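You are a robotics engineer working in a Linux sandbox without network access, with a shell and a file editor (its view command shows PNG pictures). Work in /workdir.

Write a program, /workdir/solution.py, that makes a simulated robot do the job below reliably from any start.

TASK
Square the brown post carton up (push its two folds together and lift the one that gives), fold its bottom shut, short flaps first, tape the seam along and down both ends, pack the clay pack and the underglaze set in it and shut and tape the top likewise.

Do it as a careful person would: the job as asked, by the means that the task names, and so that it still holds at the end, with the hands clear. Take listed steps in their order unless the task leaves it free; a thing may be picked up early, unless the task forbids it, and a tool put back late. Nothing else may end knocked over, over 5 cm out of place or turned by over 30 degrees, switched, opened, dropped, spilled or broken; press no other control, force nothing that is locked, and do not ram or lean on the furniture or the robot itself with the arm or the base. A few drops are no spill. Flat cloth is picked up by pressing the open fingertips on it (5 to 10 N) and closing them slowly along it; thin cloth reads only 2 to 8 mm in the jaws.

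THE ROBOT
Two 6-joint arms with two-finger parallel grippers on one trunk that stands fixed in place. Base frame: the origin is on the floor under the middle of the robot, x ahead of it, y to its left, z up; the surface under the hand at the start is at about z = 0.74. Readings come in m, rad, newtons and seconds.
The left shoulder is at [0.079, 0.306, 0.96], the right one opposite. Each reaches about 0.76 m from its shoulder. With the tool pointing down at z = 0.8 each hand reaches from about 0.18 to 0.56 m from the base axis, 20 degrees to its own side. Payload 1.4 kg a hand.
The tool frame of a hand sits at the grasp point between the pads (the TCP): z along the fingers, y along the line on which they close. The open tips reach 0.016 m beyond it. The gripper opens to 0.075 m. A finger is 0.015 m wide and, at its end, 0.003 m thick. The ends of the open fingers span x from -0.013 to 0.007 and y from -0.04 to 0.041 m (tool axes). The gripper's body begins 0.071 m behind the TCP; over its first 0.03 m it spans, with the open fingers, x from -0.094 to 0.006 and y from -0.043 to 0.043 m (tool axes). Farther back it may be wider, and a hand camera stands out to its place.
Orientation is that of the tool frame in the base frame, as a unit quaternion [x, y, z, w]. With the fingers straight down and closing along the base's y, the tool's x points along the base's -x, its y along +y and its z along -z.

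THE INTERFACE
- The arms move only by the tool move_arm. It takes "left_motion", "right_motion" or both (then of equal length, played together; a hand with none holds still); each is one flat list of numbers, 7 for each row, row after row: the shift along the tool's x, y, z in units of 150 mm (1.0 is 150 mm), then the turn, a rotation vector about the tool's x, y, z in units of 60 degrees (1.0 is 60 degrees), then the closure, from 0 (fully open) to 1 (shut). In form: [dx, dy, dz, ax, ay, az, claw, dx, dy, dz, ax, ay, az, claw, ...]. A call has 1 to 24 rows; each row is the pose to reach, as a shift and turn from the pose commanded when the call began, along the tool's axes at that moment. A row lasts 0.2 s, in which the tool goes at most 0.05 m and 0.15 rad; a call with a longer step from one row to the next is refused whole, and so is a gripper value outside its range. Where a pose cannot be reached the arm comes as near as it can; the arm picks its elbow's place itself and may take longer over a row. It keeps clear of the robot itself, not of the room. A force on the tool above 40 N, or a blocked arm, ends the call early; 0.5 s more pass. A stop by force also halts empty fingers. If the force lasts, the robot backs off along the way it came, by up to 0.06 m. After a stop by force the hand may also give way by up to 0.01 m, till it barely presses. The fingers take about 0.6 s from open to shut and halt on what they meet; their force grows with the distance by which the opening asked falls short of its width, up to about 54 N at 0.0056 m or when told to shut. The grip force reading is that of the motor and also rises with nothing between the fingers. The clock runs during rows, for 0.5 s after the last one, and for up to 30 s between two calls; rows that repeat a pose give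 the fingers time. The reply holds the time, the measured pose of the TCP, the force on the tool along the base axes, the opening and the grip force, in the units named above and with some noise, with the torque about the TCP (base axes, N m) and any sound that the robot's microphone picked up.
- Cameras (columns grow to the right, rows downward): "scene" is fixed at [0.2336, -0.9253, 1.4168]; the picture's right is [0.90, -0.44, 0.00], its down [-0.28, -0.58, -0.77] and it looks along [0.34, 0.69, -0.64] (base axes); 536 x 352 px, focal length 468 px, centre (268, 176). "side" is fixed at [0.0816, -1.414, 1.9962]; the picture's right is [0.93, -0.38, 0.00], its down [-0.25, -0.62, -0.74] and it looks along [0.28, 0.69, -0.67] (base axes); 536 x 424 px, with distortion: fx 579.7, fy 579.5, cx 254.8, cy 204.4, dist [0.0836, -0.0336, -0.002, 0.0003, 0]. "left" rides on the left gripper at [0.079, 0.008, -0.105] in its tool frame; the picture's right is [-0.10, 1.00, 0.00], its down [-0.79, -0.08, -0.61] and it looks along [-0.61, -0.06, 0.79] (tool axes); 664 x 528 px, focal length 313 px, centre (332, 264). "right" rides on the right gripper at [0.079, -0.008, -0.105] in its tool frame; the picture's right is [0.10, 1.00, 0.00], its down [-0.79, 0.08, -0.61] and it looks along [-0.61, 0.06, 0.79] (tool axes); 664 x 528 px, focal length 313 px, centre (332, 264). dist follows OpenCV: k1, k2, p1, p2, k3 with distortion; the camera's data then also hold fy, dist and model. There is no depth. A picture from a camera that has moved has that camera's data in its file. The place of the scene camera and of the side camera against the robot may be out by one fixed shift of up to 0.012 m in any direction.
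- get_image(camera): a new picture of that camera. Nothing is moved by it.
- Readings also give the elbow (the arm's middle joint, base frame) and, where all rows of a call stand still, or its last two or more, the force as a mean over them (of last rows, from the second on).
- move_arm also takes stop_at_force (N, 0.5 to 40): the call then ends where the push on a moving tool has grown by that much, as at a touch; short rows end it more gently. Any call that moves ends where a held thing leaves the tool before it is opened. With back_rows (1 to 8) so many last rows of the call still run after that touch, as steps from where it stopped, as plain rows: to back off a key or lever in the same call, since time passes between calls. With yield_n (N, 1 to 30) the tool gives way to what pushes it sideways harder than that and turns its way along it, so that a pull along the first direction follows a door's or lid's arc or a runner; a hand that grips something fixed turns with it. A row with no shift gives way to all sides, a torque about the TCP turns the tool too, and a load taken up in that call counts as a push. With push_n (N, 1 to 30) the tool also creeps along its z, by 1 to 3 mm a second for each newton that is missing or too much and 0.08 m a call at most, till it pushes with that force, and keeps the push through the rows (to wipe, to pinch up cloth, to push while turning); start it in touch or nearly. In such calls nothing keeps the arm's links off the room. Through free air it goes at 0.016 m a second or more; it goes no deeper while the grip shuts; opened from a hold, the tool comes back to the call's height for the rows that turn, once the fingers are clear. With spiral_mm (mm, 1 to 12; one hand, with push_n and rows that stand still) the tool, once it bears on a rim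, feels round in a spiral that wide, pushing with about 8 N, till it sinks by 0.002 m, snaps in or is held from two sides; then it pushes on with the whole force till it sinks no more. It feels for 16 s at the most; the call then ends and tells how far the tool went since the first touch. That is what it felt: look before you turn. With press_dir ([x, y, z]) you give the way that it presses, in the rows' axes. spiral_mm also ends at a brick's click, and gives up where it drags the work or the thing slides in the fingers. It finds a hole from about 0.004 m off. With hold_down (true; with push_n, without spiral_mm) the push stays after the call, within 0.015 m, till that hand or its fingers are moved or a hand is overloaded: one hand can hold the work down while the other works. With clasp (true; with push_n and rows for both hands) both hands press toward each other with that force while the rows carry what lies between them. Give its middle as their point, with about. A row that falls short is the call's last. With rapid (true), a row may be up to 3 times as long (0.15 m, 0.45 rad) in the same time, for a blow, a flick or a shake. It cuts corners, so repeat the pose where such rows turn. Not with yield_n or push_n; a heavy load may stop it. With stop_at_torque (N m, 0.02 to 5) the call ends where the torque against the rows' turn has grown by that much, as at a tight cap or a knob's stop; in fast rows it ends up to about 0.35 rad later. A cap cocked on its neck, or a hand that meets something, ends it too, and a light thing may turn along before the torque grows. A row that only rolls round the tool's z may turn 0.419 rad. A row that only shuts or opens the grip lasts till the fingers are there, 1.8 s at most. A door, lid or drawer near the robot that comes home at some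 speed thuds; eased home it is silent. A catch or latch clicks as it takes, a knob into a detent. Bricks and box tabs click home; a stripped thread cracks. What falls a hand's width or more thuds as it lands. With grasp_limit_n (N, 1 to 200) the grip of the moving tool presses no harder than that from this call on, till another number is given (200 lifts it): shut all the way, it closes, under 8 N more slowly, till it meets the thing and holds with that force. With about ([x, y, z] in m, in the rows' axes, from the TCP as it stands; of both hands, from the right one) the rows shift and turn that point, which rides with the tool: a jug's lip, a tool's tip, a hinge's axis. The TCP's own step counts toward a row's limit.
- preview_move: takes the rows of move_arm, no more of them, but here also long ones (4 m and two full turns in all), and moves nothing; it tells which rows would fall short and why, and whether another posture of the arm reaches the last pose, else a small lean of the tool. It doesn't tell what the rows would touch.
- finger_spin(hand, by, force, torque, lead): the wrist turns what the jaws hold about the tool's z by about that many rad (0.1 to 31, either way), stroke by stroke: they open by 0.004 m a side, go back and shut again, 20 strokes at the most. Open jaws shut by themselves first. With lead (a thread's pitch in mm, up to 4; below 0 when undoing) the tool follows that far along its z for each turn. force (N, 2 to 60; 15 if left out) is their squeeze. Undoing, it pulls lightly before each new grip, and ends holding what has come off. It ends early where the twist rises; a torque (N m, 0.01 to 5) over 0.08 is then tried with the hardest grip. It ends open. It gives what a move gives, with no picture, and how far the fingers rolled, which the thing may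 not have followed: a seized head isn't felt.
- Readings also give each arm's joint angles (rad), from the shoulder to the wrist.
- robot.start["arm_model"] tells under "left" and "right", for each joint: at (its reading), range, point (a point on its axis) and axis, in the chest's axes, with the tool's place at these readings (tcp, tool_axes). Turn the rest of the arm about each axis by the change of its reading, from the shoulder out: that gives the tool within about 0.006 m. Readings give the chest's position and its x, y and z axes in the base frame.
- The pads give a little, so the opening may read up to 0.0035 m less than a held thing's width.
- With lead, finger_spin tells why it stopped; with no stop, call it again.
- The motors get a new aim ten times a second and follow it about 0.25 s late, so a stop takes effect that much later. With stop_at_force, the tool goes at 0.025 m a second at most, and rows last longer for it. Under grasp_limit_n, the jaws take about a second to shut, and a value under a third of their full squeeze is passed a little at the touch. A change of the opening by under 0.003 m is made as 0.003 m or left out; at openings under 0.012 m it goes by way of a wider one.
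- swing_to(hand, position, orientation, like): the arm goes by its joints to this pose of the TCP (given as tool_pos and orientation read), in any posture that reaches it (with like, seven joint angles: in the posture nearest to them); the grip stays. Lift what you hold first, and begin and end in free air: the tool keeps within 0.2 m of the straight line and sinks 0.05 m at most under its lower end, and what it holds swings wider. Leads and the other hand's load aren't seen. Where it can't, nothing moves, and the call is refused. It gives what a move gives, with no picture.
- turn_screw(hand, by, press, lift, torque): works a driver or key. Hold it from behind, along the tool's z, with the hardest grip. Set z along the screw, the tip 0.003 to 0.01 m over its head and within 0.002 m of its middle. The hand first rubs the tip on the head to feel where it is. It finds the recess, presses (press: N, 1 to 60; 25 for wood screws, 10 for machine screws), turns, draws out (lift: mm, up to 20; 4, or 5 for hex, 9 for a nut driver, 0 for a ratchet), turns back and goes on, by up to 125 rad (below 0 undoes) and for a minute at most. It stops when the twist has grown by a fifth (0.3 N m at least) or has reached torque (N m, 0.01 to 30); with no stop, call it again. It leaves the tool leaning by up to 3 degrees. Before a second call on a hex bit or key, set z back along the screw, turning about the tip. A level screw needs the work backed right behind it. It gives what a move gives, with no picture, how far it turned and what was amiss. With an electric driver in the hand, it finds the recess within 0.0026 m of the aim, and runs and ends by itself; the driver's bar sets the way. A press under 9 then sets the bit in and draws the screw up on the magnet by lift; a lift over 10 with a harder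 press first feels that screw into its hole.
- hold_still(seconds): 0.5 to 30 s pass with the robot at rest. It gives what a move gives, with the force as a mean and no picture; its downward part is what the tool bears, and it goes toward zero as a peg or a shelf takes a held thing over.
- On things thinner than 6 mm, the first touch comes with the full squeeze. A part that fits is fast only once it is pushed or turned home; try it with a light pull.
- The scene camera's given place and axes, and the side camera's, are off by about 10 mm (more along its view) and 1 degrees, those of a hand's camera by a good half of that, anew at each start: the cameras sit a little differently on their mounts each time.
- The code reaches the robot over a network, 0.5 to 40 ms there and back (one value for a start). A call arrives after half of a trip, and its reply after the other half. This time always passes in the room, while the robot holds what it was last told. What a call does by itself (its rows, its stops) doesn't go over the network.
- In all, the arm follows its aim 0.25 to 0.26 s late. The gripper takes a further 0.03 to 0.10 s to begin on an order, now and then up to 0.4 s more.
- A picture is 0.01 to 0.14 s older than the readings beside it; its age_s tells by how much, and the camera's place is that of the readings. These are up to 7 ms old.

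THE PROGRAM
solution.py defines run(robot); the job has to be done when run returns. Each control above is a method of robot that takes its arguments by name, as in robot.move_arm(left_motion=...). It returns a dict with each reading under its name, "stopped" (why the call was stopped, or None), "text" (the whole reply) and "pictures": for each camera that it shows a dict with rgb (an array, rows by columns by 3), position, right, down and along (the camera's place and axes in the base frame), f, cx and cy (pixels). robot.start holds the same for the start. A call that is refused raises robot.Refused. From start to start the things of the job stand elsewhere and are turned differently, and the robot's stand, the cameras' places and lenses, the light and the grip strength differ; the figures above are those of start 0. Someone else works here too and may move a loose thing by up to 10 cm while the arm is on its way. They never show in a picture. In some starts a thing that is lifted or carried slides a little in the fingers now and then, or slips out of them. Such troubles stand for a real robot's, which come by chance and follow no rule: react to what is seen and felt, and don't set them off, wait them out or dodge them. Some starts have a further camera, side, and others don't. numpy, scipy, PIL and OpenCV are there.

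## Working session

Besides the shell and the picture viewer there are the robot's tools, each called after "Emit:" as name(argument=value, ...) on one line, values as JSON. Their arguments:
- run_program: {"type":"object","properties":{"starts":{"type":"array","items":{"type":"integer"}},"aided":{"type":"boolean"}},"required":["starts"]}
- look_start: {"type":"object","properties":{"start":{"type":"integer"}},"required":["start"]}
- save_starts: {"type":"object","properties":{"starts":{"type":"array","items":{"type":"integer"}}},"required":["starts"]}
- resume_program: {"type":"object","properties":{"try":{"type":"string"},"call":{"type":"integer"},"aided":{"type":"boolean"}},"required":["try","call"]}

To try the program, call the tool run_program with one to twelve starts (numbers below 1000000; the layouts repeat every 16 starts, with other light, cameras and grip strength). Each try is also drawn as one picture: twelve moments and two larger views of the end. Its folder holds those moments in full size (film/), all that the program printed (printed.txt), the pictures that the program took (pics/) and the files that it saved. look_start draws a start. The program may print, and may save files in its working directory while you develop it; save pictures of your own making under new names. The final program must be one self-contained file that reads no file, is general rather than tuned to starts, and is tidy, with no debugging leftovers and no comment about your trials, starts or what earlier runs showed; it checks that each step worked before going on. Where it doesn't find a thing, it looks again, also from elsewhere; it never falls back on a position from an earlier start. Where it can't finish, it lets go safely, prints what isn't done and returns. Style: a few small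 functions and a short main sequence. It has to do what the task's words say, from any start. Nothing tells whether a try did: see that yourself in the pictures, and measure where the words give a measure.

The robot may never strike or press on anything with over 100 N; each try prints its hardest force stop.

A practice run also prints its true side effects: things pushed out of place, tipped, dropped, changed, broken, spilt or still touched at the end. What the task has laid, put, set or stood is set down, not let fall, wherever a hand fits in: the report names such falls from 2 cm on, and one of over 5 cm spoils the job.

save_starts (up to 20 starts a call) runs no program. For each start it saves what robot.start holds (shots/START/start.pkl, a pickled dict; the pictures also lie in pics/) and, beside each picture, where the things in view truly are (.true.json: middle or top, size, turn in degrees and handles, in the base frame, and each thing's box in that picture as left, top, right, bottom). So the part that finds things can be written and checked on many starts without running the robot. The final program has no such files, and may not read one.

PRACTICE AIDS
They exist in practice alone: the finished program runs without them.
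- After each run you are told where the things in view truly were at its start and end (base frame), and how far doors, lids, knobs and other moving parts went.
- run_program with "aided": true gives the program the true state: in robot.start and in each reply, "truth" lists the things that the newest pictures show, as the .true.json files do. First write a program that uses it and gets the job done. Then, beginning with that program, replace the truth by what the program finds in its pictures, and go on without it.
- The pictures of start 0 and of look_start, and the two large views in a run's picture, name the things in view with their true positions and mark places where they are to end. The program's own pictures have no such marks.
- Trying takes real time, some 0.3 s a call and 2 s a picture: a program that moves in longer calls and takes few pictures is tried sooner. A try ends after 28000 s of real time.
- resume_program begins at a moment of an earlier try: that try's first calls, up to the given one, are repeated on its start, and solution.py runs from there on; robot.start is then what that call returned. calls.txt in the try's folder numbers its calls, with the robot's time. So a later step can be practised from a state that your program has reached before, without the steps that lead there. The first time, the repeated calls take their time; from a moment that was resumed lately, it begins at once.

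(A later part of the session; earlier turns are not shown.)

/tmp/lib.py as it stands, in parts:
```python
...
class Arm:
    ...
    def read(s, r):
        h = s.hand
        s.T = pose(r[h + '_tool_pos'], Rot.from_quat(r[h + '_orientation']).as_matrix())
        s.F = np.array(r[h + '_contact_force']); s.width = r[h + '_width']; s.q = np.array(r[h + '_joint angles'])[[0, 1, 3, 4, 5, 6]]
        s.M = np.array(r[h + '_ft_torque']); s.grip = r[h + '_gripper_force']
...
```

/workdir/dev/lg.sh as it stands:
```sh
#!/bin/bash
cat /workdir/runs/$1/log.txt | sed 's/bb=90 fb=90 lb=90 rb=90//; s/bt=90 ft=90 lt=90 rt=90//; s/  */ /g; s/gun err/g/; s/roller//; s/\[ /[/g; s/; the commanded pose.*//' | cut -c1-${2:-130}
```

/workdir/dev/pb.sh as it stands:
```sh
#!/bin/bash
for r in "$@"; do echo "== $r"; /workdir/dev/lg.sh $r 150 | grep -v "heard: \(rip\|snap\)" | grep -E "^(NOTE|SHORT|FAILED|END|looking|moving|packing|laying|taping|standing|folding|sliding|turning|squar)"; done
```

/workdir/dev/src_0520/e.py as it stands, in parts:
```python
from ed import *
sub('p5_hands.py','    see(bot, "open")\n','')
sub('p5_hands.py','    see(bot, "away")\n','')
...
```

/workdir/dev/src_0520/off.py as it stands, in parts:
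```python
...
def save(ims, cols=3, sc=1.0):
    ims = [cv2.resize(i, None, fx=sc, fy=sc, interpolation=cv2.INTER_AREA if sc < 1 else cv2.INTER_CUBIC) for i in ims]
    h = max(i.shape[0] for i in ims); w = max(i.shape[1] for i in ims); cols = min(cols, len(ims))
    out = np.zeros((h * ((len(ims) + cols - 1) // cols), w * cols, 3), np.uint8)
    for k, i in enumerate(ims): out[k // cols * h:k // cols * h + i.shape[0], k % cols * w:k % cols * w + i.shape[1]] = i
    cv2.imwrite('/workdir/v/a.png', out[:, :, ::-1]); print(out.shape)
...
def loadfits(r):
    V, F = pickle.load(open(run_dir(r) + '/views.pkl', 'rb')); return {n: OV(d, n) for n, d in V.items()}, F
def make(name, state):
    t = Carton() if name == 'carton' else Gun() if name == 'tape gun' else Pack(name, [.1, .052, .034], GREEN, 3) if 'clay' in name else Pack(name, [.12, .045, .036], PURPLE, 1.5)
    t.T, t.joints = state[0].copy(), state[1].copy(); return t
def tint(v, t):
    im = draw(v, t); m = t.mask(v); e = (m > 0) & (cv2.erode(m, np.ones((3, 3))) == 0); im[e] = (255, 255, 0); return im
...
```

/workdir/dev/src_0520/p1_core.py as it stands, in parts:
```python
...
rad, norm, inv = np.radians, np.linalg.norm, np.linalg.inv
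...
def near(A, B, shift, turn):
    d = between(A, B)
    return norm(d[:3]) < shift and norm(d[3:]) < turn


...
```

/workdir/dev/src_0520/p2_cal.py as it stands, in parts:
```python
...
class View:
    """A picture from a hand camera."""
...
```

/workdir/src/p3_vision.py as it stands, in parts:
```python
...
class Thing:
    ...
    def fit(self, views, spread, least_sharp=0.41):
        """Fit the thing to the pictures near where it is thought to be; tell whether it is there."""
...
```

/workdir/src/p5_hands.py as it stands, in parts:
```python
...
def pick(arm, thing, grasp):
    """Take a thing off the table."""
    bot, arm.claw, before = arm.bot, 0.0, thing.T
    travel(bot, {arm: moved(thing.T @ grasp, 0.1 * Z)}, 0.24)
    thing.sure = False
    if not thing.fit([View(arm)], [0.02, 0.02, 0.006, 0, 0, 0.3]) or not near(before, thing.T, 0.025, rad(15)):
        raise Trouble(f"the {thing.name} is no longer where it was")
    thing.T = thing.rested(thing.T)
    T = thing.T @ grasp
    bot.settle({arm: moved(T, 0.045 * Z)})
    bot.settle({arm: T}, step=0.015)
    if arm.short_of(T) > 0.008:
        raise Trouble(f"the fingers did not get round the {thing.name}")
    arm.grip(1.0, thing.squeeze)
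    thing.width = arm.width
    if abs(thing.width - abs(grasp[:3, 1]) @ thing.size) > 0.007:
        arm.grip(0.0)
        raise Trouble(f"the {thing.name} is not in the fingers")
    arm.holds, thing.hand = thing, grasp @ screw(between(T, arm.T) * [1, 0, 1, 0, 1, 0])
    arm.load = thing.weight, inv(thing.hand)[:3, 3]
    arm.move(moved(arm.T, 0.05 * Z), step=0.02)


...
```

Emit:
run_program(starts=[48,50,51,53,57,59])

```text
start 48: the simulator could not run this start; take another

start 50: the program ran to its end; ended at 1329 s after 801 calls; force stops 0; side effects: none; picture: runs/102_start50/film.png
truly, at the start (base frame, m): clay pack middle [0.457, -0.005, 0.757], turned 34.0 degrees; brown post carton inside top [0.447, -0.225, 0.818], turned -79.0 degrees; underglaze set middle [0.485, 0.131, 0.758], turned -155.0 degrees; brown post carton front bottom flap middle [0.403, -0.234, 0.742], turned to 0.0 degrees (shut 90.0, open 0.0); brown post carton left bottom flap middle [0.4, -0.198, 0.748], turned to 0.0 degrees (shut 90.0, open 0.0); brown post carton back bottom flap middle [0.432, -0.381, 0.751], turned to 0.0 degrees (shut 90.0, open 0.0); brown post carton right bottom flap middle [0.443, -0.414, 0.744], turned to -0.0 degrees (shut 90.0, open 0.0); brown post carton left wall middle [0.483, -0.182, 0.748], turned to 2.0 degrees (shut 90.0, open 0.0); brown post carton back wall middle [0.519, -0.363, 0.751], turned to 178.0 degrees (shut 90.0, open 0.0); brown post carton left top flap middle [0.567, -0.165, 0.748], turned to 0.0 degrees (shut 90.0, open 0.0); brown post carton front top flap middle [0.577, -0.199, 0.742], turned to 0.0 degrees (shut 90.0, open 0.0); brown post carton back top flap middle [0.607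, -0.346, 0.751], turned to 0.0 degrees (shut 90.0, open 0.0); slab roller bed middle [0.75, 0.61, 0.849], slid to 0.0 (shut 0.0, open 0.48)
truly, at the end (base frame, m): brown post carton middle [0.532, -0.061, 0.792], turned -97.0 degrees; clay pack middle [0.496, -0.044, 0.763], turned 83.0 degrees; brown post carton inside top [0.456, -0.053, 0.748], turned -97.0 degrees; underglaze set middle [0.427, -0.037, 0.765], turned -97.0 degrees; brown post carton right top flap middle [0.448, -0.126, 0.839], turned to 90.0 degrees (shut 90.0, open 0.0); brown post carton back top flap middle [0.417, -0.049, 0.843], turned to 90.3 degrees (shut 90.0, open 0.0); brown post carton left top flap middle [0.464, 0.02, 0.839], turned to 90.0 degrees (shut 90.0, open 0.0); brown post carton front top flap middle [0.494, -0.057, 0.843], turned to 90.3 degrees (shut 90.0, open 0.0); brown post carton right wall middle [0.443, -0.164, 0.792], turned to 89.9 degrees (shut 90.0, open 0.0); brown post carton back wall middle [0.379, -0.044, 0.792], turned to 90.1 degrees (shut 90.0, open 0.0); brown post carton left wall middle [0.468, 0.058, 0.792], turned to 89.9 degrees (shut 90.0, open 0.0); brown post carton right bottom flap middle [0.448, -0.126, 0.745], turned to 89.7 degrees (shut 90.0, open 0.0); brown post carton back bottom flap middle [0.417, -0.049, 0.742], turned to 90.0 degrees (shut 90.0, open 0.0); brown post carton left bottom flap middle [0.464, 0.02, 0.745], turned to 89.7 degrees (shut 90.0, open 0.0); brown post carton front bottom flap middle [0.494, -0.057, 0.742], turned to 90.0 degrees (shut 90.0, open 0.0)
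truly, parts that move: brown post carton front bottom flap turns from 90 (shut) to 0 (open) degrees: 0 at the start, -0.1 to 90.3 on the way, 90 at the end; brown post carton left bottom flap turns from 90 (shut) to 0 (open) degrees: 0 at the start, -0.3 to 142.2 on the way, 89.7 at the end; brown post carton back bottom flap turns from 90 (shut) to 0 (open) degrees: 0 at the start, -11.3 to 90.3 on the way, 90 at the end; brown post carton right bottom flap turns from 90 (shut) to 0 (open) degrees: -0 at the start, -0 to 146.4 on the way, 89.7 at the end; brown post carton left wall turns from 90 (shut) to 0 (open) degrees: 2 at the start, 2 to 135 on the way, 89.9 at the end; brown post carton back wall turns from 90 (shut) to 0 (open) degrees: 178 at the start, 45 to 178 on the way, 90.1 at the end; brown post carton left top flap turns from 90 (shut) to 0 (open) degrees: 0 at the start, 0 to 136.4 on the way, 90 at the end; brown post carton front top flap turns from 90 (shut) to 0 (open) degrees: 0 at the start, -4.3 to 90.3 on the way, 90.3 at the end
taping: the tape tore too early
END 801 1329

start 51: the program ran to its end; ended at 3446 s after 2211 calls; force stops 0; side effects: none; picture: runs/102_start51/film.png
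truly, at the start (base frame, m): brown post carton middle [0.525, -0.16, 0.742], turned -90.0 degrees; clay pack middle [0.399, 0.032, 0.757], turned 96.0 degrees; brown post carton inside top [0.48, -0.16, 0.818], turned -90.0 degrees; underglaze set middle [0.585, 0.172, 0.758], turned 21.0 degrees; brown post carton front bottom flap middle [0.436, -0.16, 0.742], turned to 0.0 degrees (shut 90.0, open 0.0); brown post carton back bottom flap middle [0.436, -0.31, 0.751], turned to 0.0 degrees (shut 90.0, open 0.0); brown post carton left bottom flap middle [0.44, -0.125, 0.748], turned to 0.0 degrees (shut 90.0, open 0.0); brown post carton back wall middle [0.525, -0.31, 0.751], turned to 178.0 degrees (shut 90.0, open 0.0); brown post carton left wall middle [0.525, -0.125, 0.748], turned to 2.0 degrees (shut 90.0, open 0.0); brown post carton right wall middle [0.525, -0.345, 0.744], turned to 2.0 degrees (shut 90.0, open 0.0); brown post carton left top flap middle [0.61, -0.125, 0.748], turned to 0.0 degrees (shut 90.0, open 0.0); brown post carton front top flap middle [0.614, -0.16, 0.742], turned to 0.0 degrees (shut 90.0, open 0.0); brown post carton back top flap middle [0.614, -0.31, 0.751], turned to 0.0 degrees (shut 90.0, open 0.0)
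truly, at the end (base frame, m): brown post carton middle [0.53, -0.022, 0.792], turned -95.0 degrees; clay pack middle [0.491, -0.005, 0.763], turned -95.0 degrees; underglaze set middle [0.422, 0.004, 0.765], turned 85.0 degrees; brown post carton right top flap middle [0.446, -0.089, 0.839], turned to 90.0 degrees (shut 90.0, open 0.0); brown post carton back top flap middle [0.415, -0.013, 0.843], turned to 90.3 degrees (shut 90.0, open 0.0); brown post carton left top flap middle [0.461, 0.058, 0.839], turned to 90.0 degrees (shut 90.0, open 0.0); brown post carton right wall middle [0.443, -0.127, 0.792], turned to 89.2 degrees (shut 90.0, open 0.0); brown post carton front top flap middle [0.492, -0.018, 0.843], turned to 90.3 degrees (shut 90.0, open 0.0); brown post carton back wall middle [0.377, -0.01, 0.792], turned to 90.8 degrees (shut 90.0, open 0.0); brown post carton left wall middle [0.464, 0.096, 0.792], turned to 89.2 degrees (shut 90.0, open 0.0); brown post carton back bottom flap middle [0.415, -0.013, 0.742], turned to 90.0 degrees (shut 90.0, open 0.0); brown post carton left bottom flap middle [0.461, 0.058, 0.745], turned to 89.7 degrees (shut 90.0, open 0.0); brown post carton front bottom flap middle [0.492, -0.018, 0.742], turned to 90.0 degrees (shut 90.0, open 0.0)
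truly, parts that move: brown post carton front bottom flap turns from 90 (shut) to 0 (open) degrees: 0 at the start, -2.1 to 90.3 on the way, 90 at the end; brown post carton back bottom flap turns from 90 (shut) to 0 (open) degrees: 0 at the start, -10.9 to 90.3 on the way, 90 at the end; brown post carton left bottom flap turns from 90 (shut) to 0 (open) degrees: 0 at the start, 0 to 143 on the way, 89.7 at the end; brown post carton back wall turns from 90 (shut) to 0 (open) degrees: 178 at the start, 47.2 to 178 on the way, 90.8 at the end; brown post carton left wall turns from 90 (shut) to 0 (open) degrees: 2 at the start, 2 to 132.8 on the way, 89.2 at the end; brown post carton right wall turns from 90 (shut) to 0 (open) degrees: 2 at the start, 2 to 132.8 on the way, 89.2 at the end; brown post carton left top flap turns from 90 (shut) to 0 (open) degrees: 0 at the start, 0 to 136.3 on the way, 90 at the end; brown post carton front top flap turns from 90 (shut) to 0 (open) degrees: 0 at the start, -1.5 to 90.3 on the way, 90.3 at the end
taping: the tape tore too early
laying the tape gun in its place: the tape gun is no longer where it was
laying the tape gun in its place: the tape gun is no longer where it was
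laying the tape gun in its place: the tape gun is no longer where it was
laying the tape gun in its place: the tape gun is no longer where it was
laying the tape gun in its place: the tape gun is no longer where it was
laying the tape gun in its place: the tape gun is no longer where it was
laying the tape gun in its place: the tape gun is no longer where it was
taping: laying the tape gun in its place did not work
laying the tape gun in its place: the tape gun is no longer where it was
laying the tape gun in its place: the tape gun is no longer where it was
laying the tape gun in its place: the tape gun is no longer where it was
laying the tape gun in its place: the tape gun is no longer where it was
laying the tape gun in its place: the tape gun is no longer where it was
taping: stopped (right hand): the held thing left the tool; the commanded pose is now the measured one
END 2211 3446

start 53: the program ran to its end; ended at 1178 s after 730 calls; force stops 0; side effects: none; picture: runs/102_start53/film.png
truly, at the start (base frame, m): brown post carton middle [0.422, -0.138, 0.742], turned -101.0 degrees; clay pack middle [0.401, 0.082, 0.757], turned 168.0 degrees; brown post carton inside top [0.378, -0.129, 0.818], turned -101.0 degrees; underglaze set middle [0.43, 0.246, 0.758], turned 173.0 degrees; brown post carton left bottom flap middle [0.345, -0.087, 0.748], turned to 0.0 degrees (shut 90.0, open 0.0); brown post carton front bottom flap middle [0.334, -0.121, 0.742], turned to 0.0 degrees (shut 90.0, open 0.0); brown post carton back bottom flap middle [0.305, -0.268, 0.751], turned to 0.0 degrees (shut 90.0, open 0.0); brown post carton left wall middle [0.428, -0.103, 0.748], turned to 2.0 degrees (shut 90.0, open 0.0); brown post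 carton back wall middle [0.393, -0.285, 0.751], turned to 178.0 degrees (shut 90.0, open 0.0); brown post carton right bottom flap middle [0.303, -0.303, 0.744], turned to -0.0 degrees (shut 90.0, open 0.0); brown post carton right wall middle [0.386, -0.32, 0.744], turned to 2.0 degrees (shut 90.0, open 0.0); brown post carton left top flap middle [0.512, -0.12, 0.748], turned to 0.0 degrees (shut 90.0, open 0.0); brown post carton front top flap middle [0.509, -0.155, 0.742], turned to 0.0 degrees (shut 90.0, open 0.0); brown post carton back top flap middle [0.48, -0.302, 0.751], turned to 0.0 degrees (shut 90.0, open 0.0)
truly, at the end (base frame, m): brown post carton middle [0.53, -0.024, 0.792], turned -95.0 degrees; clay pack middle [0.493, -0.008, 0.763], turned -95.0 degrees; brown post carton inside top [0.454, -0.018, 0.748], turned -95.0 degrees; brown post carton right top flap middle [0.448, -0.091, 0.839], turned to 90.0 degrees (shut 90.0, open 0.0); brown post carton back top flap middle [0.415, -0.015, 0.843], turned to 90.3 degrees (shut 90.0, open 0.0); brown post carton left top flap middle [0.46, 0.056, 0.839], turned to 90.0 degrees (shut 90.0, open 0.0); brown post carton right wall middle [0.445, -0.129, 0.792], turned to 89.9 degrees (shut 90.0, open 0.0); brown post carton front top flap middle [0.492, -0.021, 0.843], turned to 90.3 degrees (shut 90.0, open 0.0); brown post carton back wall middle [0.377, -0.011, 0.792], turned to 90.1 degrees (shut 90.0, open 0.0); brown post carton left wall middle [0.463, 0.094, 0.792], turned to 89.9 degrees (shut 90.0, open 0.0); brown post carton right bottom flap middle [0.448, -0.091, 0.745], turned to 89.7 degrees (shut 90.0, open 0.0); brown post carton left bottom flap middle [0.46, 0.056, 0.745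], turned to 89.7 degrees (shut 90.0, open 0.0); brown post carton back bottom flap middle [0.415, -0.015, 0.742], turned to 90.0 degrees (shut 90.0, open 0.0); brown post carton front bottom flap middle [0.492, -0.021, 0.742], turned to 90.0 degrees (shut 90.0, open 0.0)
truly, parts that move: brown post carton left bottom flap turns from 90 (shut) to 0 (open) degrees: 0 at the start, -0.3 to 144.2 on the way, 89.7 at the end; brown post carton front bottom flap turns from 90 (shut) to 0 (open) degrees: 0 at the start, -0.1 to 90.3 on the way, 90 at the end; brown post carton back bottom flap turns from 90 (shut) to 0 (open) degrees: 0 at the start, -9.7 to 90.3 on the way, 90 at the end; brown post carton left wall turns from 90 (shut) to 0 (open) degrees: 2 at the start, 2 to 134 on the way, 89.9 at the end; brown post carton back wall turns from 90 (shut) to 0 (open) degrees: 178 at the start, 46 to 178 on the way, 90.1 at the end; brown post carton right bottom flap turns from 90 (shut) to 0 (open) degrees: -0 at the start, -0 to 145.9 on the way, 89.7 at the end; brown post carton right wall turns from 90 (shut) to 0 (open) degrees: 2 at the start, 2 to 134 on the way, 89.9 at the end; brown post carton left top flap turns from 90 (shut) to 0 (open) degrees: 0 at the start, 0 to 136.4 on the way, 90 at the end
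END 730 1178

start 57: the program ran to its end; ended at 1333 s after 804 calls; force stops 0; side effects: none; picture: runs/102_start57/film.png
truly, at the start (base frame, m): brown post carton middle [0.483, -0.185, 0.742], turned -93.0 degrees; clay pack middle [0.453, 0.053, 0.757], turned -46.0 degrees; brown post carton inside top [0.439, -0.183, 0.818], turned -93.0 degrees; underglaze set middle [0.576, 0.015, 0.758], turned 119.0 degrees; brown post carton back bottom flap middle [0.387, -0.33, 0.751], turned to 0.0 degrees (shut 90.0, open 0.0); brown post carton front bottom flap middle [0.395, -0.181, 0.742], turned to 0.0 degrees (shut 90.0, open 0.0); brown post carton right bottom flap middle [0.39, -0.366, 0.744], turned to -0.0 degrees (shut 90.0, open 0.0); brown post carton left bottom flap middle [0.4, -0.146, 0.748], turned to 0.0 degrees (shut 90.0, open 0.0); brown post carton back wall middle [0.476, -0.335, 0.751], turned to 178.0 degrees (shut 90.0, open 0.0); brown post carton right wall middle [0.474, -0.37, 0.744], turned to 2.0 degrees (shut 90.0, open 0.0); brown post carton left wall middle [0.485, -0.15, 0.748], turned to 2.0 degrees (shut 90.0, open 0.0); brown post carton back top flap middle [0.565, -0.339, 0.751], turned to 0.0 degrees (shut 90.0, open 0.0); brown post carton front top flap middle [0.572, -0.189, 0.742], turned to 0.0 degrees (shut 90.0, open 0.0); brown post carton right top flap middle [0.559, -0.374, 0.744], turned to -0.0 degrees (shut 90.0, open 0.0); brown post carton left top flap middle [0.57, -0.154, 0.748], turned to 0.0 degrees (shut 90.0, open 0.0); red tape gun middle [0.561, -0.531, 0.769], turned 12.0 degrees
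truly, at the end (base frame, m): brown post carton middle [0.534, -0.024, 0.792], turned -97.0 degrees; clay pack middle [0.498, -0.005, 0.763], turned 83.0 degrees; brown post carton inside top [0.458, -0.014, 0.748], turned -97.0 degrees; underglaze set middle [0.43, 0.002, 0.765], turned -98.0 degrees; brown post carton right top flap middle [0.448, -0.087, 0.839], turned to 90.0 degrees (shut 90.0, open 0.0); brown post carton back top flap middle [0.42, -0.009, 0.843], turned to 90.3 degrees (shut 90.0, open 0.0); brown post carton left top flap middle [0.468, 0.059, 0.839], turned to 90.0 degrees (shut 90.0, open 0.0); brown post carton right wall middle [0.443, -0.125, 0.792], turned to 89.8 degrees (shut 90.0, open 0.0); brown post carton front top flap middle [0.496, -0.019, 0.843], turned to 90.3 degrees (shut 90.0, open 0.0); brown post carton back wall middle [0.382, -0.004, 0.792], turned to 90.2 degrees (shut 90.0, open 0.0); brown post carton left wall middle [0.472, 0.097, 0.792], turned to 89.8 degrees (shut 90.0, open 0.0); brown post carton right bottom flap middle [0.448, -0.087, 0.745], turned to 89.7 degrees (shut 90.0, open 0.0); brown post carton left bottom flap middle [0.468, 0.059, 0.745], turned to 89.7 degrees (shut 90.0, open 0.0); brown post carton back bottom flap middle [0.42, -0.009, 0.742], turned to 90.0 degrees (shut 90.0, open 0.0); brown post carton front bottom flap middle [0.496, -0.019, 0.742], turned to 90.0 degrees (shut 90.0, open 0.0)
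truly, parts that move: brown post carton back bottom flap turns from 90 (shut) to 0 (open) degrees: 0 at the start, -10.3 to 90.3 on the way, 90 at the end; brown post carton front bottom flap turns from 90 (shut) to 0 (open) degrees: 0 at the start, -0.1 to 90.3 on the way, 90 at the end; brown post carton right bottom flap turns from 90 (shut) to 0 (open) degrees: -0 at the start, -0 to 145.2 on the way, 89.7 at the end; brown post carton left bottom flap turns from 90 (shut) to 0 (open) degrees: 0 at the start, -0.5 to 143.2 on the way, 89.7 at the end; brown post carton back wall turns from 90 (shut) to 0 (open) degrees: 178 at the start, 45.5 to 178 on the way, 90.2 at the end; brown post carton right wall turns from 90 (shut) to 0 (open) degrees: 2 at the start, 2 to 134.5 on the way, 89.8 at the end; brown post carton left wall turns from 90 (shut) to 0 (open) degrees: 2 at the start, 2 to 134.5 on the way, 89.8 at the end; brown post carton back top flap turns from 90 (shut) to 0 (open) degrees: 0 at the start, -10 to 90.3 on the way, 90.3 at the end
taping: stopped in row 13 (right hand): the held thing left the tool; the commanded pose is now the measured one
END 804 1333

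start 59: the program ran to its end; ended at 1285 s after 776 calls; force stops 0; side effects: none; picture: runs/102_start59/film.png
truly, at the start (base frame, m): brown post carton middle [0.517, -0.246, 0.742], turned -94.0 degrees; clay pack middle [0.418, -0.023, 0.757], turned -97.0 degrees; brown post carton inside top [0.473, -0.243, 0.818], turned -94.0 degrees; underglaze set middle [0.531, 0.0, 0.758], turned -34.0 degrees; brown post carton front bottom flap middle [0.429, -0.241, 0.742], turned to 0.0 degrees (shut 90.0, open 0.0); brown post carton left bottom flap middle [0.435, -0.206, 0.748], turned to 0.0 degrees (shut 90.0, open 0.0); brown post carton back bottom flap middle [0.419, -0.39, 0.751], turned to 0.0 degrees (shut 90.0, open 0.0); brown post carton right bottom flap middle [0.421, -0.426, 0.744], turned to -0.0 degrees (shut 90.0, open 0.0); brown post carton left wall middle [0.52, -0.211, 0.748], turned to 2.0 degrees (shut 90.0, open 0.0); brown post carton back wall middle [0.508, -0.396, 0.751], turned to 178.0 degrees (shut 90.0, open 0.0); brown post carton right wall middle [0.506, -0.431, 0.744], turned to 2.0 degrees (shut 90.0, open 0.0); brown post carton left top flap middle [0.604, -0.216, 0.748], turned to 0.0 degrees (shut 90.0, open 0.0); brown post carton front top flap middle [0.606, -0.252, 0.742], turned to 0.0 degrees (shut 90.0, open 0.0); brown post carton back top flap middle [0.597, -0.401, 0.751], turned to 0.0 degrees (shut 90.0, open 0.0); brown post carton right top flap middle [0.591, -0.436, 0.744], turned to -0.0 degrees (shut 90.0, open 0.0)
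truly, at the end (base frame, m): brown post carton middle [0.528, -0.062, 0.792], turned -98.0 degrees; clay pack middle [0.49, -0.047, 0.764], turned 81.0 degrees; underglaze set middle [0.423, -0.036, 0.765], turned 82.0 degrees; brown post carton right top flap middle [0.442, -0.125, 0.839], turned to 90.0 degrees (shut 90.0, open 0.0); brown post carton back top flap middle [0.414, -0.047, 0.843], turned to 90.3 degrees (shut 90.0, open 0.0); brown post carton front top flap middle [0.49, -0.057, 0.843], turned to 90.3 degrees (shut 90.0, open 0.0); brown post carton right wall middle [0.437, -0.163, 0.792], turned to 89.6 degrees (shut 90.0, open 0.0); brown post carton back wall middle [0.376, -0.042, 0.792], turned to 90.4 degrees (shut 90.0, open 0.0); brown post carton left top flap middle [0.462, 0.021, 0.839], turned to 90.0 degrees (shut 90.0, open 0.0); brown post carton left wall middle [0.467, 0.059, 0.792], turned to 89.6 degrees (shut 90.0, open 0.0); brown post carton right bottom flap middle [0.442, -0.125, 0.745], turned to 89.7 degrees (shut 90.0, open 0.0); brown post carton back bottom flap middle [0.414, -0.047, 0.742], turned to 90.0 degrees (shut 90.0, open 0.0); brown post carton front bottom flap middle [0.49, -0.057, 0.742], turned to 90.0 degrees (shut 90.0, open 0.0); brown post carton left bottom flap middle [0.462, 0.021, 0.745], turned to 89.7 degrees (shut 90.0, open 0.0)
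truly, parts that move: brown post carton front bottom flap turns from 90 (shut) to 0 (open) degrees: 0 at the start, -0.1 to 90.3 on the way, 90 at the end; brown post carton left bottom flap turns from 90 (shut) to 0 (open) degrees: 0 at the start, -0.1 to 139.1 on the way, 89.7 at the end; brown post carton back bottom flap turns from 90 (shut) to 0 (open) degrees: 0 at the start, -9.7 to 90.3 on the way, 90 at the end; brown post carton right bottom flap turns from 90 (shut) to 0 (open) degrees: -0 at the start, -0 to 145.6 on the way, 89.7 at the end; brown post carton left wall turns from 90 (shut) to 0 (open) degrees: 2 at the start, 2 to 133.8 on the way, 89.6 at the end; brown post carton back wall turns from 90 (shut) to 0 (open) degrees: 178 at the start, 46.2 to 178 on the way, 90.4 at the end; brown post carton right wall turns from 90 (shut) to 0 (open) degrees: 2 at the start, 2 to 133.8 on the way, 89.6 at the end; brown post carton left top flap turns from 90 (shut) to 0 (open) degrees: 0 at the start, 0 to 136.3 on the way, 90 at the end
END 776 1285
```

```bash
cd /workdir; dev/lg.sh 102_start51 150 | grep -v "^ true" > /tmp/l51; n=$(grep -n "tore too early" /tmp/l51 | head -1 | cut -d: -f1); sed -n "$((n-16)),$((n+62))p" /tmp/l51; grep -c . /tmp/l51; grep "^CK" /tmp/l51 | tr '\n' ';'
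```

```text
fit 213 tape g 1 f0.84 s0.59 [560 -578 29] y11 
> shift_gun 213
fit 217 tape g 1 f0.97 s0.67 [560 -582 21] y11 
fit 250 tape g 1 f0.85 s0.54 [486 -478 29] y45 
> hold_seam 250
held L [466 42 182] F[2 0 14] R [278 -496 311] F[1 -2 2]
fit 265 tape g 1 f0.97 s0.66 [493 -485 29] y45 
  [129 -4 -67] [-1 -1 -5] [462 40 181]
  [120 -1 -64] [0 -6 -4] [460 35 181]
  [118 4 -37] [-3 -5 -8] [458 34 182]
  [118 5 -20] [-1 -4 -6] [459 34 182]
  [118 4 -15] [0 -3 -5] [459 34 183]
  [98 0 13] [-1 -2 -6] [460 39 181]
  [97 -9 3] [-1 -1 0] [461 39 181]
NOTE 379 heard: snap
  [-19 -3 4] [-1 -5 -2] [461 39 182]
taping: the tape tore too early
NOTE 400 heard: thud
NOTE 401 stopped (right hand): the held thing left the tool
fit 410 carton 1 f0.96 s0.65 [466 -15 127] y-90 [91 49 92 47 93 0 0 0 0]
fit 413 carton 1 f0.97 s0.70 [464 -12 127] y-90 [90 50 92 55 93 0 0 0 0]
found 3 tape gun [572. -333. 25.] y 99.0 up [0. 0. -1.] true None None None
> shift_gun 421
fit 425 tape g 0 f0.94 s0.35 [572 -333 25] y99 
laying the tape gun in its place: the tape gun is no longer where it was
found 3 tape gun [566. -332. 25.] y 98.0 up [0. 0. -1.] true None None None
> shift_gun 435
fit 439 tape g 0 f0.97 s0.39 [566 -332 25] y98 
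laying the tape gun in its place: the tape gun is no longer where it was
found 3 tape gun [567. -335. 25.] y 97.0 up [0. 0. -1.] true None None None
> shift_gun 449
fit 453 tape g 1 f0.98 s0.42 [572 -343 35] y102 
found 3 tape gun [531. -433. 25.] y 54.0 up [0. 0. -1.] true None None None
> shift_gun 503
fit 508 tape g 0 f0.96 s0.39 [531 -433 25] y54 
laying the tape gun in its place: the tape gun is no longer where it was
found 3 tape gun [530. -432. 25.] y 54.0 up [0. 0. -1.] true None None None
> shift_gun 521
fit 526 tape g 0 f0.97 s0.36 [530 -432 25] y54 
laying the tape gun in its place: the tape gun is no longer where it was
found 3 tape gun [529. -433. 25.] y 54.0 up [0. 0. -1.] true None None None
> shift_gun 539
fit 544 tape g 0 f0.97 s0.38 [529 -433 25] y54 
laying the tape gun in its place: the tape gun is no longer where it was
found 3 tape gun [529. -434. 25.] y 54.0 up [0. 0. -1.] true None None None
> shift_gun 557
fit 562 tape g 0 f0.99 s0.33 [529 -434 25] y54 
laying the tape gun in its place: the tape gun is no longer where it was
found 3 tape gun [529. -433. 25.] y 54.0 up [0. 0. -1.] true None None None
> shift_gun 575
fit 580 tape g 0 f0.97 s0.35 [529 -433 25] y54 
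laying the tape gun in its place: the tape gun is no longer where it was
found 3 tape gun [530. -432. 25.] y 54.0 up [0. 0. -1.] true None None None
taping: laying the tape gun in its place did not work
NOTE 598 left hand out of reach, approached as far as the arm can: row 6 (row 6: joint 4 at its end (1 is at the shoulder); short by 0.017 m and 0.052
fit 602 carton 1 f0.96 s0.49 [464 -11 127] y-90 [90 50 92 55 93 0 0 0 0]
fit 605 carton 1 f0.96 s0.66 [462 -13 127] y-90 [91 49 92 55 93 0 0 0 0]
fit 607 tape g 1 f0.99 s0.51 [527 -435 25] y52 
> shift_gun 607
fit 612 tape g 0 f0.99 s0.39 [527 -435 25] y52 
laying the tape gun in its place: the tape gun is no longer where it was
found 3 tape gun [530. -434. 25.] y 54.0 up [0. 0. -1.] true None None None
> shift_gun 625
fit 630 tape g 0 f0.97 s0.38 [530 -434 25] y54 
laying the tape gun in its place: the tape gun is no longer where it was
found 3 tape gun [529. -434. 25.] y 54.0 up [0. 0. -1.] true None None None
> shift_gun 643
fit 648 tape g 0 f1.00 s0.37 [529 -434 25] y54 
laying the tape gun in its place: the tape gun is no longer where it was
found 3 tape gun [529. -433. 25.] y 54.0 up [0. 0. -1.] true None None None
> shift_gun 661
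fit 666 tape g 0 f0.99 s0.33 [529 -433 25] y54 
laying the tape gun in its place: the tape gun is no longer where it was
found 3 tape gun [531. -432. 25.] y 54.0 up [0. 0. -1.] true None None None
> shift_gun 679
fit 684 tape g 0 f0.99 s0.40 [531 -432 25] y54 
laying the tape gun in its place: the tape gun is no longer where it was
found 3 tape gun [529. -435. 25.] y 54.0 up [0. 0. -1.] true None None None
> shift_gun 697
263
CK get_bearings 36 t 38;CK make_room 110 t 166;CK square_up 144 t 234;CK bottom_up 167 t 269;CK shut_flaps 211 t 378;CK strip0 1045 t 1769;CK strip0_1291 1291 t 2088;CK tape_seam 1291 t 2088;CK turn_over 1326 t 2156;CK fill 1393 t 2276;CK shut_flaps2 1471 t 2481;CK strip1 1718 t 2820;CK strip1_2174 2174 t 3387;CK tape_seam2 2174 t 3387;CK tidy_gun 2210 t 3438;
```

```bash
cd /workdir; n=$(grep -n "tore too early" /tmp/l51 | head -1 | cut -d: -f1); sed -n "$((n+63)),\$p" /tmp/l51 | grep -v "^  \[" | cut -c1-100 | head -130; for r in 50 53 57 59; do dev/lg.sh 102_start$r 150 | grep "tape g" | awk '{printf "%s/%s/%s ", $5,$6,$7}'; echo; done
```

```text
fit 702 tape g 1 f0.96 s0.45 [524 -434 32] y55 
found 3 tape gun [520. -450. 86.] y -42.0 up [-0.74 -0.67 0. ] true None None None
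> shift_gun 762
fit 766 tape g 1 f0.99 s0.53 [525 -441 87] y-42 
found 3 tape gun [519. -468. 29.] y 6.0 up [0. 0. 1.] true None None None
> shift_gun 810
fit 814 tape g 1 f0.97 s0.69 [522 -467 22] y5 
fit 840 tape g 1 f0.87 s0.57 [492 -476 29] y46 
> hold_seam 840
held L [461 57 181] F[1 0 14] R [279 -498 310] F[0 -1 1]
fit 855 tape g 1 f0.97 s0.62 [492 -479 28] y46 
NOTE 984 heard: snap
fit 1045 carton 1 f0.97 s0.54 [465 -12 127] y-90 [91 90 90 90 90 0 0 0 0]
CK strip0 1045 t 1769
> steer 1045
fit 1062 carton 1 f0.97 s0.58 [455 -16 127] y-2 [91 90 90 90 90 0 0 0 0]
> steer 1062
fit 1079 carton 1 f0.96 s0.59 [452 -17 127] y84 [91 90 90 90 90 0 0 0 0]
> tape_half 1079
fit 1081 tape g 1 f0.85 s0.59 [488 -479 29] y47 
> hold_seam 1081
held L [457 51 181] F[1 -1 16] R [282 -502 310] F[-1 2 -1]
fit 1096 tape g 1 f0.98 s0.65 [490 -483 26] y46 
NOTE 1231 heard: snap
fit 1291 carton 1 f0.96 s0.56 [451 -16 127] y84 [91 90 90 90 90 0 0 0 0]
CK strip0_1291 1291 t 2088
CK tape_seam 1291 t 2088
> clasp_over 1291
fit 1306 carton 1 f0.96 s0.56 [518 -24 78] y88 [91 90 90 90 90 0 0 0 0]
fit 1306 carton 0 f0.93 s0.32 [451 -16 127] y84 [91 90 90 90 90 0 0 0 0]
> lift_by_flap 1306
> pinch 1306
NOTE 1313 stopped in row 1 (right hand): the arm was blocked
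pinch 0.0027 L [278 229 309] F[1 0 0] R [423 -28 178] F[0 -1 1]
fit 1326 carton 1 f0.97 s0.53 [457 21 54] y91 [89 90 90 90 90 0 0 0 0]
fit 1326 carton 0 f0.94 s0.24 [518 -24 78] y88 [91 90 90 90 90 0 0 0 0]
CK turn_over 1326 t 2156
fit 1328 clay p 1 f0.88 s0.85 [403 254 17] y-89 
> stow 1328
fit 1332 clay p 1 f0.99 s0.86 [404 257 18] y-90 
fit 1359 carton 1 f0.97 s0.58 [447 22 54] y92 [89 90 90 90 90 0 0 0 0]
> inside 1359
inside True
fit 1363 underg 1 f0.84 s0.82 [502 256 18] y-89 
> stow 1363
fit 1367 underg 1 f1.00 s0.88 [500 257 19] y-90 
fit 1391 carton 1 f0.97 s0.50 [451 23 54] y92 [89 90 90 90 90 0 0 0 0]
> inside 1391
inside True
CK fill 1393 t 2276
> fold_short 1393
fit 1403 carton 1 f0.96 s0.53 [451 23 54] y92 [89 90 90 90 90 0 89 0 87]
> fold_long 1403
> pinch 1403
pinch 0.0027 L [280 274 309] F[0 1 1] R [527 -55 148] F[-1 -1 0]
fit 1438 carton 1 f0.96 s0.67 [455 -21 54] y90 [88 90 90 90 90 31 89 46 87]
> fold_long 1438
> pinch 1438
pinch 0.0027 L [280 231 309] F[0 -1 0] R [502 -100 133] F[-2 -2 0]
fit 1471 carton 1 f0.96 s0.65 [456 -22 54] y91 [89 90 90 90 90 49 89 46 87]
CK shut_flaps2 1471 t 2481
> tape_half 1471
fit 1473 tape g 1 f0.85 s0.56 [488 -482 29] y48 
> hold_seam 1473
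held L [456 48 108] F[-1 0 14] R [283 -504 309] F[0 1 -1]
fit 1488 tape g 1 f0.97 s0.62 [490 -484 28] y47 
NOTE 1500 stopped (right hand): the held thing left the tool
taping: stopped (right hand): the held thing left the tool
fit 1511 carton 1 f0.91 s0.59 [454 -20 54] y91 [89 90 90 90 90 49 89 46 87]
fit 1514 carton 1 f0.95 s0.66 [455 -21 54] y91 [89 90 90 90 90 53 89 55 87]
found 3 tape gun [487. -480. 29.] y 45.0 up [0. 0. 1.] true None None None
> hold_seam 1522
held L [453 50 107] F[-2 0 13] R [239 -497 359] F[0 0 0]
fit 1537 tape g 1 f0.98 s0.62 [484 -482 24] y45 
NOTE 1659 heard: snap
fit 1718 carton 1 f0.95 s0.64 [456 -20 54] y91 [89 90 90 90 90 90 90 90 90]
CK strip1 1718 t 2820
> steer 1718
fit 1735 carton 1 f0.94 s0.59 [454 -19 54] y176 [89 90 90 90 90 90 90 90 90]
> steer 1735
fit 1752 carton 1 f0.95 s0.61 [452 -13 54] y-99 [89 90 90 90 90 90 90 90 90]
> steer 1752
fit 1769 carton 1 f0.95 s0.65 [454 -15 54] y-96 [89 90 90 90 90 90 90 90 90]
> tape_half 1769
fit 1771 tape g 1 f0.85 s0.57 [485 -478 29] y46 
> hold_seam 1771
held L [460 54 107] F[-1 -1 14] R [280 -504 309] F[0 1 -1]
fit 1786 tape g 1 f0.97 s0.63 [487 -482 27] y45 
NOTE 1906 heard: snap
fit 1973 carton 1 f0.96 s0.58 [452 -13 54] y-96 [89 90 90 90 90 90 90 90 90]
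fit 1975 tape g 1 f0.85 s0.58 [492 -477 29] y47 
> hold_seam 1975
held L [457 55 107] F[-2 0 15] R [283 -501 308] F[-1 1 -2]
fit 1990 tape g 1 f0.96 s0.62 [494 -480 28] y46 
NOTE 2114 heard: snap
fit 2174 carton 1 f0.95 s0.54 [452 -14 54] y-96 [89 90 90 90 90 90 90 90 90]
CK strip1_2174 2174 t 3387
CK tape_seam2 2174 t 3387
fit 2176 tape g 1 f0.86 s0.56 [499 -475 29] y47 
> shift_gun 2176
fit 2180 tape g 1 f0.96 s0.67 [500 -477 23] y46 
fit 2210 tape g 1 f0.86 s0.67 [574 -585 29] y10 
CK tidy_gun 2210 t 3438
END 2211 3446
[461./-654./29.] 1/f0.88/s0.69 1/f0.96/s0.64 1/f0.87/s0.65 1/f0.98/s0.73 1/f0.88/s0.68 1/f0.98/s0.75 1/f0.87/s0.67 1/f0.97/s0.68 1/f0.88/s0.64 1/f0.97/s0.71 1/f0.90/s0.66 1/f0.98/s0.69 1/f0.89/s0.65 1/f0.95/s0.71 1/f0.87/s0.64 
[461./-489./29.] 1/f0.85/s0.54 1/f0.95/s0.73 1/f0.85/s0.61 1/f0.97/s0.63 1/f0.85/s0.59 1/f0.97/s0.63 1/f0.87/s0.58 1/f0.97/s0.59 1/f0.86/s0.60 1/f0.97/s0.64 1/f0.86/s0.58 1/f0.96/s0.72 1/f0.83/s0.56 
[563./-526./29.] 1/f0.82/s0.62 1/f0.94/s0.67 1/f0.86/s0.62 1/f0.97/s0.68 1/f0.86/s0.61 1/f0.97/s0.67 [431./-447./50.] 1/f1.00/s0.73 [516./-447./29.] 1/f0.97/s0.67 1/f0.87/s0.62 1/f0.98/s0.68 1/f0.86/s0.63 1/f0.98/s0.67 1/f0.88/s0.63 1/f0.96/s0.68 1/f0.84/s0.65 
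[518./-643./29.] 1/f0.86/s0.65 1/f0.96/s0.65 1/f0.88/s0.63 1/f0.98/s0.71 1/f0.87/s0.65 1/f0.98/s0.72 1/f0.86/s0.66 1/f0.98/s0.69 1/f0.85/s0.60 1/f0.98/s0.73 1/f0.87/s0.69 1/f0.98/s0.69 1/f0.88/s0.65 1/f0.97/s0.73 1/f0.87/s0.60 
```

```bash
cd /workdir/src; python3 - <<'E'
from off import *
V,F=loadfits('102_start51')
ims=[]
for n in (425,453,508,562,648,265):
    f=[f for f in F if n in f[1]]
    v=V[n]; t=make(f[0][0],f[0][3])
    ims.append(tint(v,t))
save(ims,3,0.62)
E
```

```text
(654, 1236, 3)
```

View /workdir/v/a.png

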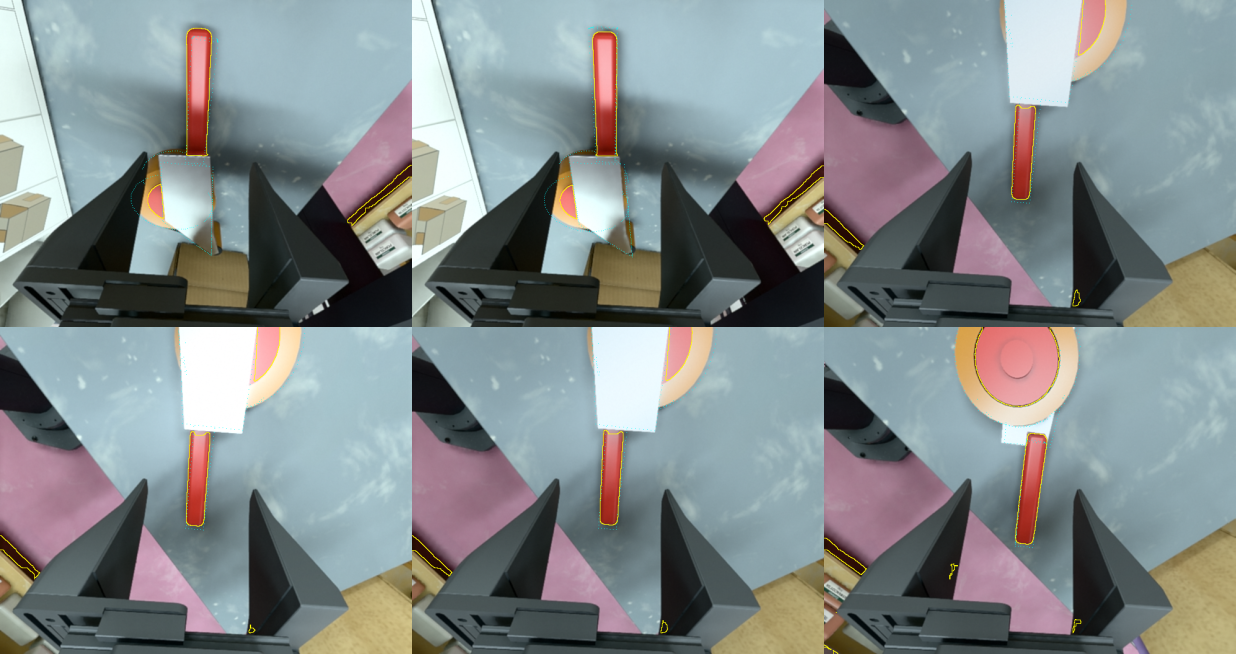

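```bash
cd /workdir/runs; for d in 098_* 102_*; do echo $d $(stat -c %y $d/ck_get_bearings.pkl | cut -c12-19) $(stat -c %y $d/views.pkl | cut -c12-19) $(stat -c %y $d/film.png | cut -c12-19) $(ls $d/pics/*.png | wc -l); done; nproc; cd ..; for r in 50 51 57; do echo == $r; dev/lg.sh 102_start$r 150 | grep -E "^  \[|^taping|snap|thud" | awk '/^  \[/{printf "%s ", $1" "$2" "$3; next} {print}' | cut -c1-220; done
```

```text
098_start32 06:22:51 07:04:50 00:00:00 129
098_start33 06:23:14 07:12:22 00:00:00 108
098_start36 06:22:39 07:14:45 00:00:00 99
098_start38 06:22:29 07:08:36 00:00:00 91
098_start39 06:22:08 07:11:49 00:00:00 95
098_start40 06:23:14 07:05:49 00:00:00 93
102_start48 08:27:17 114
102_start50 08:26:46 09:25:02 00:00:00 96
102_start51 08:26:46 10:29:28 00:00:00 184
102_start53 08:26:53 09:21:09 00:00:00 93
102_start57 08:26:45 09:25:44 00:00:00 103
102_start59 08:27:13 09:21:54 00:00:00 94
2
== 50
[128 -3 -64] [120 -2 -64] [118 0 -36] [118 1 -23] [118 1 -16] [99 2 14] [98 -6 5] [-18 -1 6] NOTE 278 heard: snap
[-4 10 127] [130 -4 -67] [120 -3 -65] [120 0 -38] [117 2 -23] [117 4 -14] [99 -1 13] [98 -4 7] [-22 0 8] taping: the tape tore too early
[129 -5 -66] [122 -2 -65] [119 -1 -37] [120 0 -23] [118 2 -16] [99 1 14] [100 -7 6] [-21 -2 8] NOTE 433 heard: snap
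[-2 14 125] [129 -1 -50] [120 0 -47] [120 -1 -36] [120 -1 -24] [120 -1 -15] [98 1 14] [99 -7 6] [-20 -4 7] NOTE 641 heard: snap
[-1 1 131] [129 -5 -54] [120 -5 -54] [120 -5 -41] [120 -3 -24] [120 -1 -17] [99 2 14] [97 -5 7] [-19 0 8] NOTE 751 heard: snap
[0 1 128] 
== 51
[129 -4 -67] [120 -1 -64] [118 4 -37] [118 5 -20] [118 4 -15] [98 0 13] [97 -9 3] NOTE 379 heard: snap
[-19 -3 4] taping: the tape tore too early
NOTE 400 heard: thud
taping: laying the tape gun in its place did not work
[130 -2 -65] [122 0 -63] [120 3 -36] [119 5 -20] [119 4 -14] [99 0 13] [99 -10 1] [-19 -4 3] NOTE 984 heard: snap
[0 24 124] [131 -3 -67] [123 0 -64] [122 2 -38] [121 4 -22] [120 5 -13] [98 1 13] [96 -7 4] [-20 -5 4] NOTE 1231 heard: snap
[-3 28 126] taping: stopped (right hand): the held thing left the tool
[130 -4 -54] [122 -2 -52] [122 3 -37] [121 3 -21] [122 3 -15] [100 0 12] [98 -5 6] [-20 -2 8] NOTE 1659 heard: snap
[3 -1 128] [132 -3 -54] [121 0 -51] [121 3 -37] [120 4 -21] [121 4 -14] [98 -1 13] [97 -9 3] [-21 -5 3] NOTE 1906 heard: snap
[3 0 127] [131 -3 -54] [124 0 -52] [123 4 -36] [123 4 -21] [123 4 -15] [100 0 14] [100 -9 4] [-19 -4 5] NOTE 2114 heard: snap
[2 0 130] 
== 57
[128 -2 -64] [120 -2 -62] [117 -4 -39] [117 -4 -25] [116 0 -17] [97 0 14] [96 -4 7] [-21 -1 9] NOTE 273 heard: snap
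[-4 23 127] [128 -4 -66] [121 -3 -66] [121 -2 -40] [119 0 -23] [119 2 -15] [96 1 14] [94 -4 7] [-23 0 8] NOTE 364 heard: snap
[-8 31 128] NOTE 365 heard: thud
taping: stopped in row 13 (right hand): the held thing left the tool
[128 -3 -50] [119 -1 -50] [119 1 -33] [119 1 -22] [119 -1 -17] [96 1 15] [99 -7 4] [-18 -3 5] NOTE 628 heard: snap
[0 1 132] [128 -1 -50] [120 -1 -51] [120 -1 -37] [120 -1 -24] [121 0 -16] [96 4 18] [99 -5 6] [-22 -3 7] NOTE 757 heard: snap
[0 2 131] stat: cannot statx '102_start48/views.pkl': No such file or directory
stat: cannot statx '102_start48/film.png': No such file or directory
```

```bash
cd /workdir; ls runs/102_start48; dev/pb.sh 102_start48; dev/lg.sh 102_start48 120 | tail -12; for f in runs/102_start48/ck_*; do stat -c "%y %n" $f | cut -c12-19,36-; done | sort | tail -3
cd src; python3 - <<'E'
s=open('p5_hands.py').read()
old='''    if not thing.fit([View(arm)], [0.02, 0.02, 0.006, 0, 0, 0.3]) or not near(before, thing.T, 0.025, rad(15)):
'''
new='''    if not (thing.fit([View(arm)], [0.02, 0.02, 0.006, 0, 0, 0.3], least_sharp=0.27) and near(before, thing.T, 0.025, rad(15))):
'''
assert old in s
open('p5_hands.py','w').write(s.replace(old,new))
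E
cd ..; grep -h "^fit.* 0 f" runs/09[0-9]_*/log.txt runs/102_*/log.txt runs/08[0-9]_*/log.txt | grep -v carton | awk '{print $3,$(NF>9&&$4~/^[pg]$/?6:5),$(NF>9&&$4~/^[pg]$/?7:6)}' | sort | uniq -c | sort -k2 | head -50 | tr '\n' ';'
```

```text
ck_bottom_up.pkl
ck_fill.pkl
ck_get_bearings.pkl
ck_make_room.pkl
ck_shut_flaps.pkl
ck_shut_flaps2.pkl
ck_square_up.pkl
ck_strip0.pkl
ck_strip0_465.pkl
ck_tape_seam.pkl
ck_turn_over.pkl
log.txt
pics
printed.txt
solution.py
== 102_start48
NOTE 636 stopped in row 4 (right hand): the held thing left the tool
taping: stopped in row 4 (right hand): the held thing left the tool
SHORT right 726 [-12. 2. -14.] F [-2. 0. 0.] [-28. 51. 70. 55. 89. -73.] [-0.1 2.3 1. 0.7 1.3 0.2]
laying the tape gun in its place: something is in the way of the tape gun
SHORT right 732 [-12. 3. -12.] F [-2. 0. 0.] [-25. 48. 76. 52. 90. -36.] [0.2 2.5 0.5 1.6 0.3 0.1]
found 3 tape gun [519. -447. 86.] y -52.0 up [-0.74 -0.67 0. ] true None None None
> shift_gun 683
fit 687 tape g 1 f1.00 s0.56 [523 -446 85] y-49 
found 3 tape gun [511. -468. 29.] y 11.0 up [0. 0. 1.] true None None None
> shift_gun 711
fit 715 tape g 1 f0.97 s0.71 [515 -469 25] y11 
SHORT right 726 [-12. 2. -14.] F [-2. 0. 0.] [-28. 51. 70. 55. 89. -73.] [-0.1 2.3 1. 0.7 1.3 0.2]
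laying the tape gun in its place: something is in the way of the tape gun
SHORT right 732 [-12. 3. -12.] F [-2. 0. 0.] [-25. 48. 76. 52. 90. -36.] [0.2 2.5 0.5 1.6 0.3 0.1]
found 3 tape gun [520. -476. 29.] y 11.0 up [0. 0. 1.] true None None None
> shift_gun 742
fit 746 tape g 1 f0.96 s0.64 [524 -477 27] y12 
08:53:02 runs/102_start48/ck_turn_over.pkl
08:56:29 runs/102_start48/ck_fill.pkl
09:00:35 runs/102_start48/ck_shut_flaps2.pkl
      1 clay f0.55 s0.26;      1 clay f0.55 s0.27;      1 clay f0.63 s0.30;      1 tape f0.00 s0.15;      1 tape f0.00 s0.16;      1 tape f0.00 s0.19;      1 tape f0.09 s0.29;      1 tape f0.49 s0.24;      1 tape f0.49 s0.32;      1 tape f0.55 s0.41;      1 tape f0.55 s0.43;      1 tape f0.56 s0.41;      1 tape f0.57 s0.41;      1 tape f0.57 s0.55;      1 tape f0.61 s0.41;      1 tape f0.61 s0.43;      1 tape f0.62 s0.45;      1 tape f0.62 s0.52;      1 tape f0.64 s0.44;      1 tape f0.71 s0.43;      1 tape f0.94 s0.35;      1 tape f0.96 s0.39;      1 tape f0.97 s0.35;      1 tape f0.97 s0.36;      2 tape f0.97 s0.38;      1 tape f0.97 s0.39;      2 tape f0.99 s0.33;      1 tape f0.99 s0.39;      1 tape f0.99 s0.40;      1 tape f1.00 s0.37;      1 underg f0.52 s0.16;      1 underg f0.52 s0.27;      1 underg f0.53 s0.27;      1 underg f0.54 s0.27;      1 underg f0.54 s0.40;      1 underg f0.55 s0.18;      1 underg f0.69 s0.37;      1 underg f0.70 s0.32;
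```

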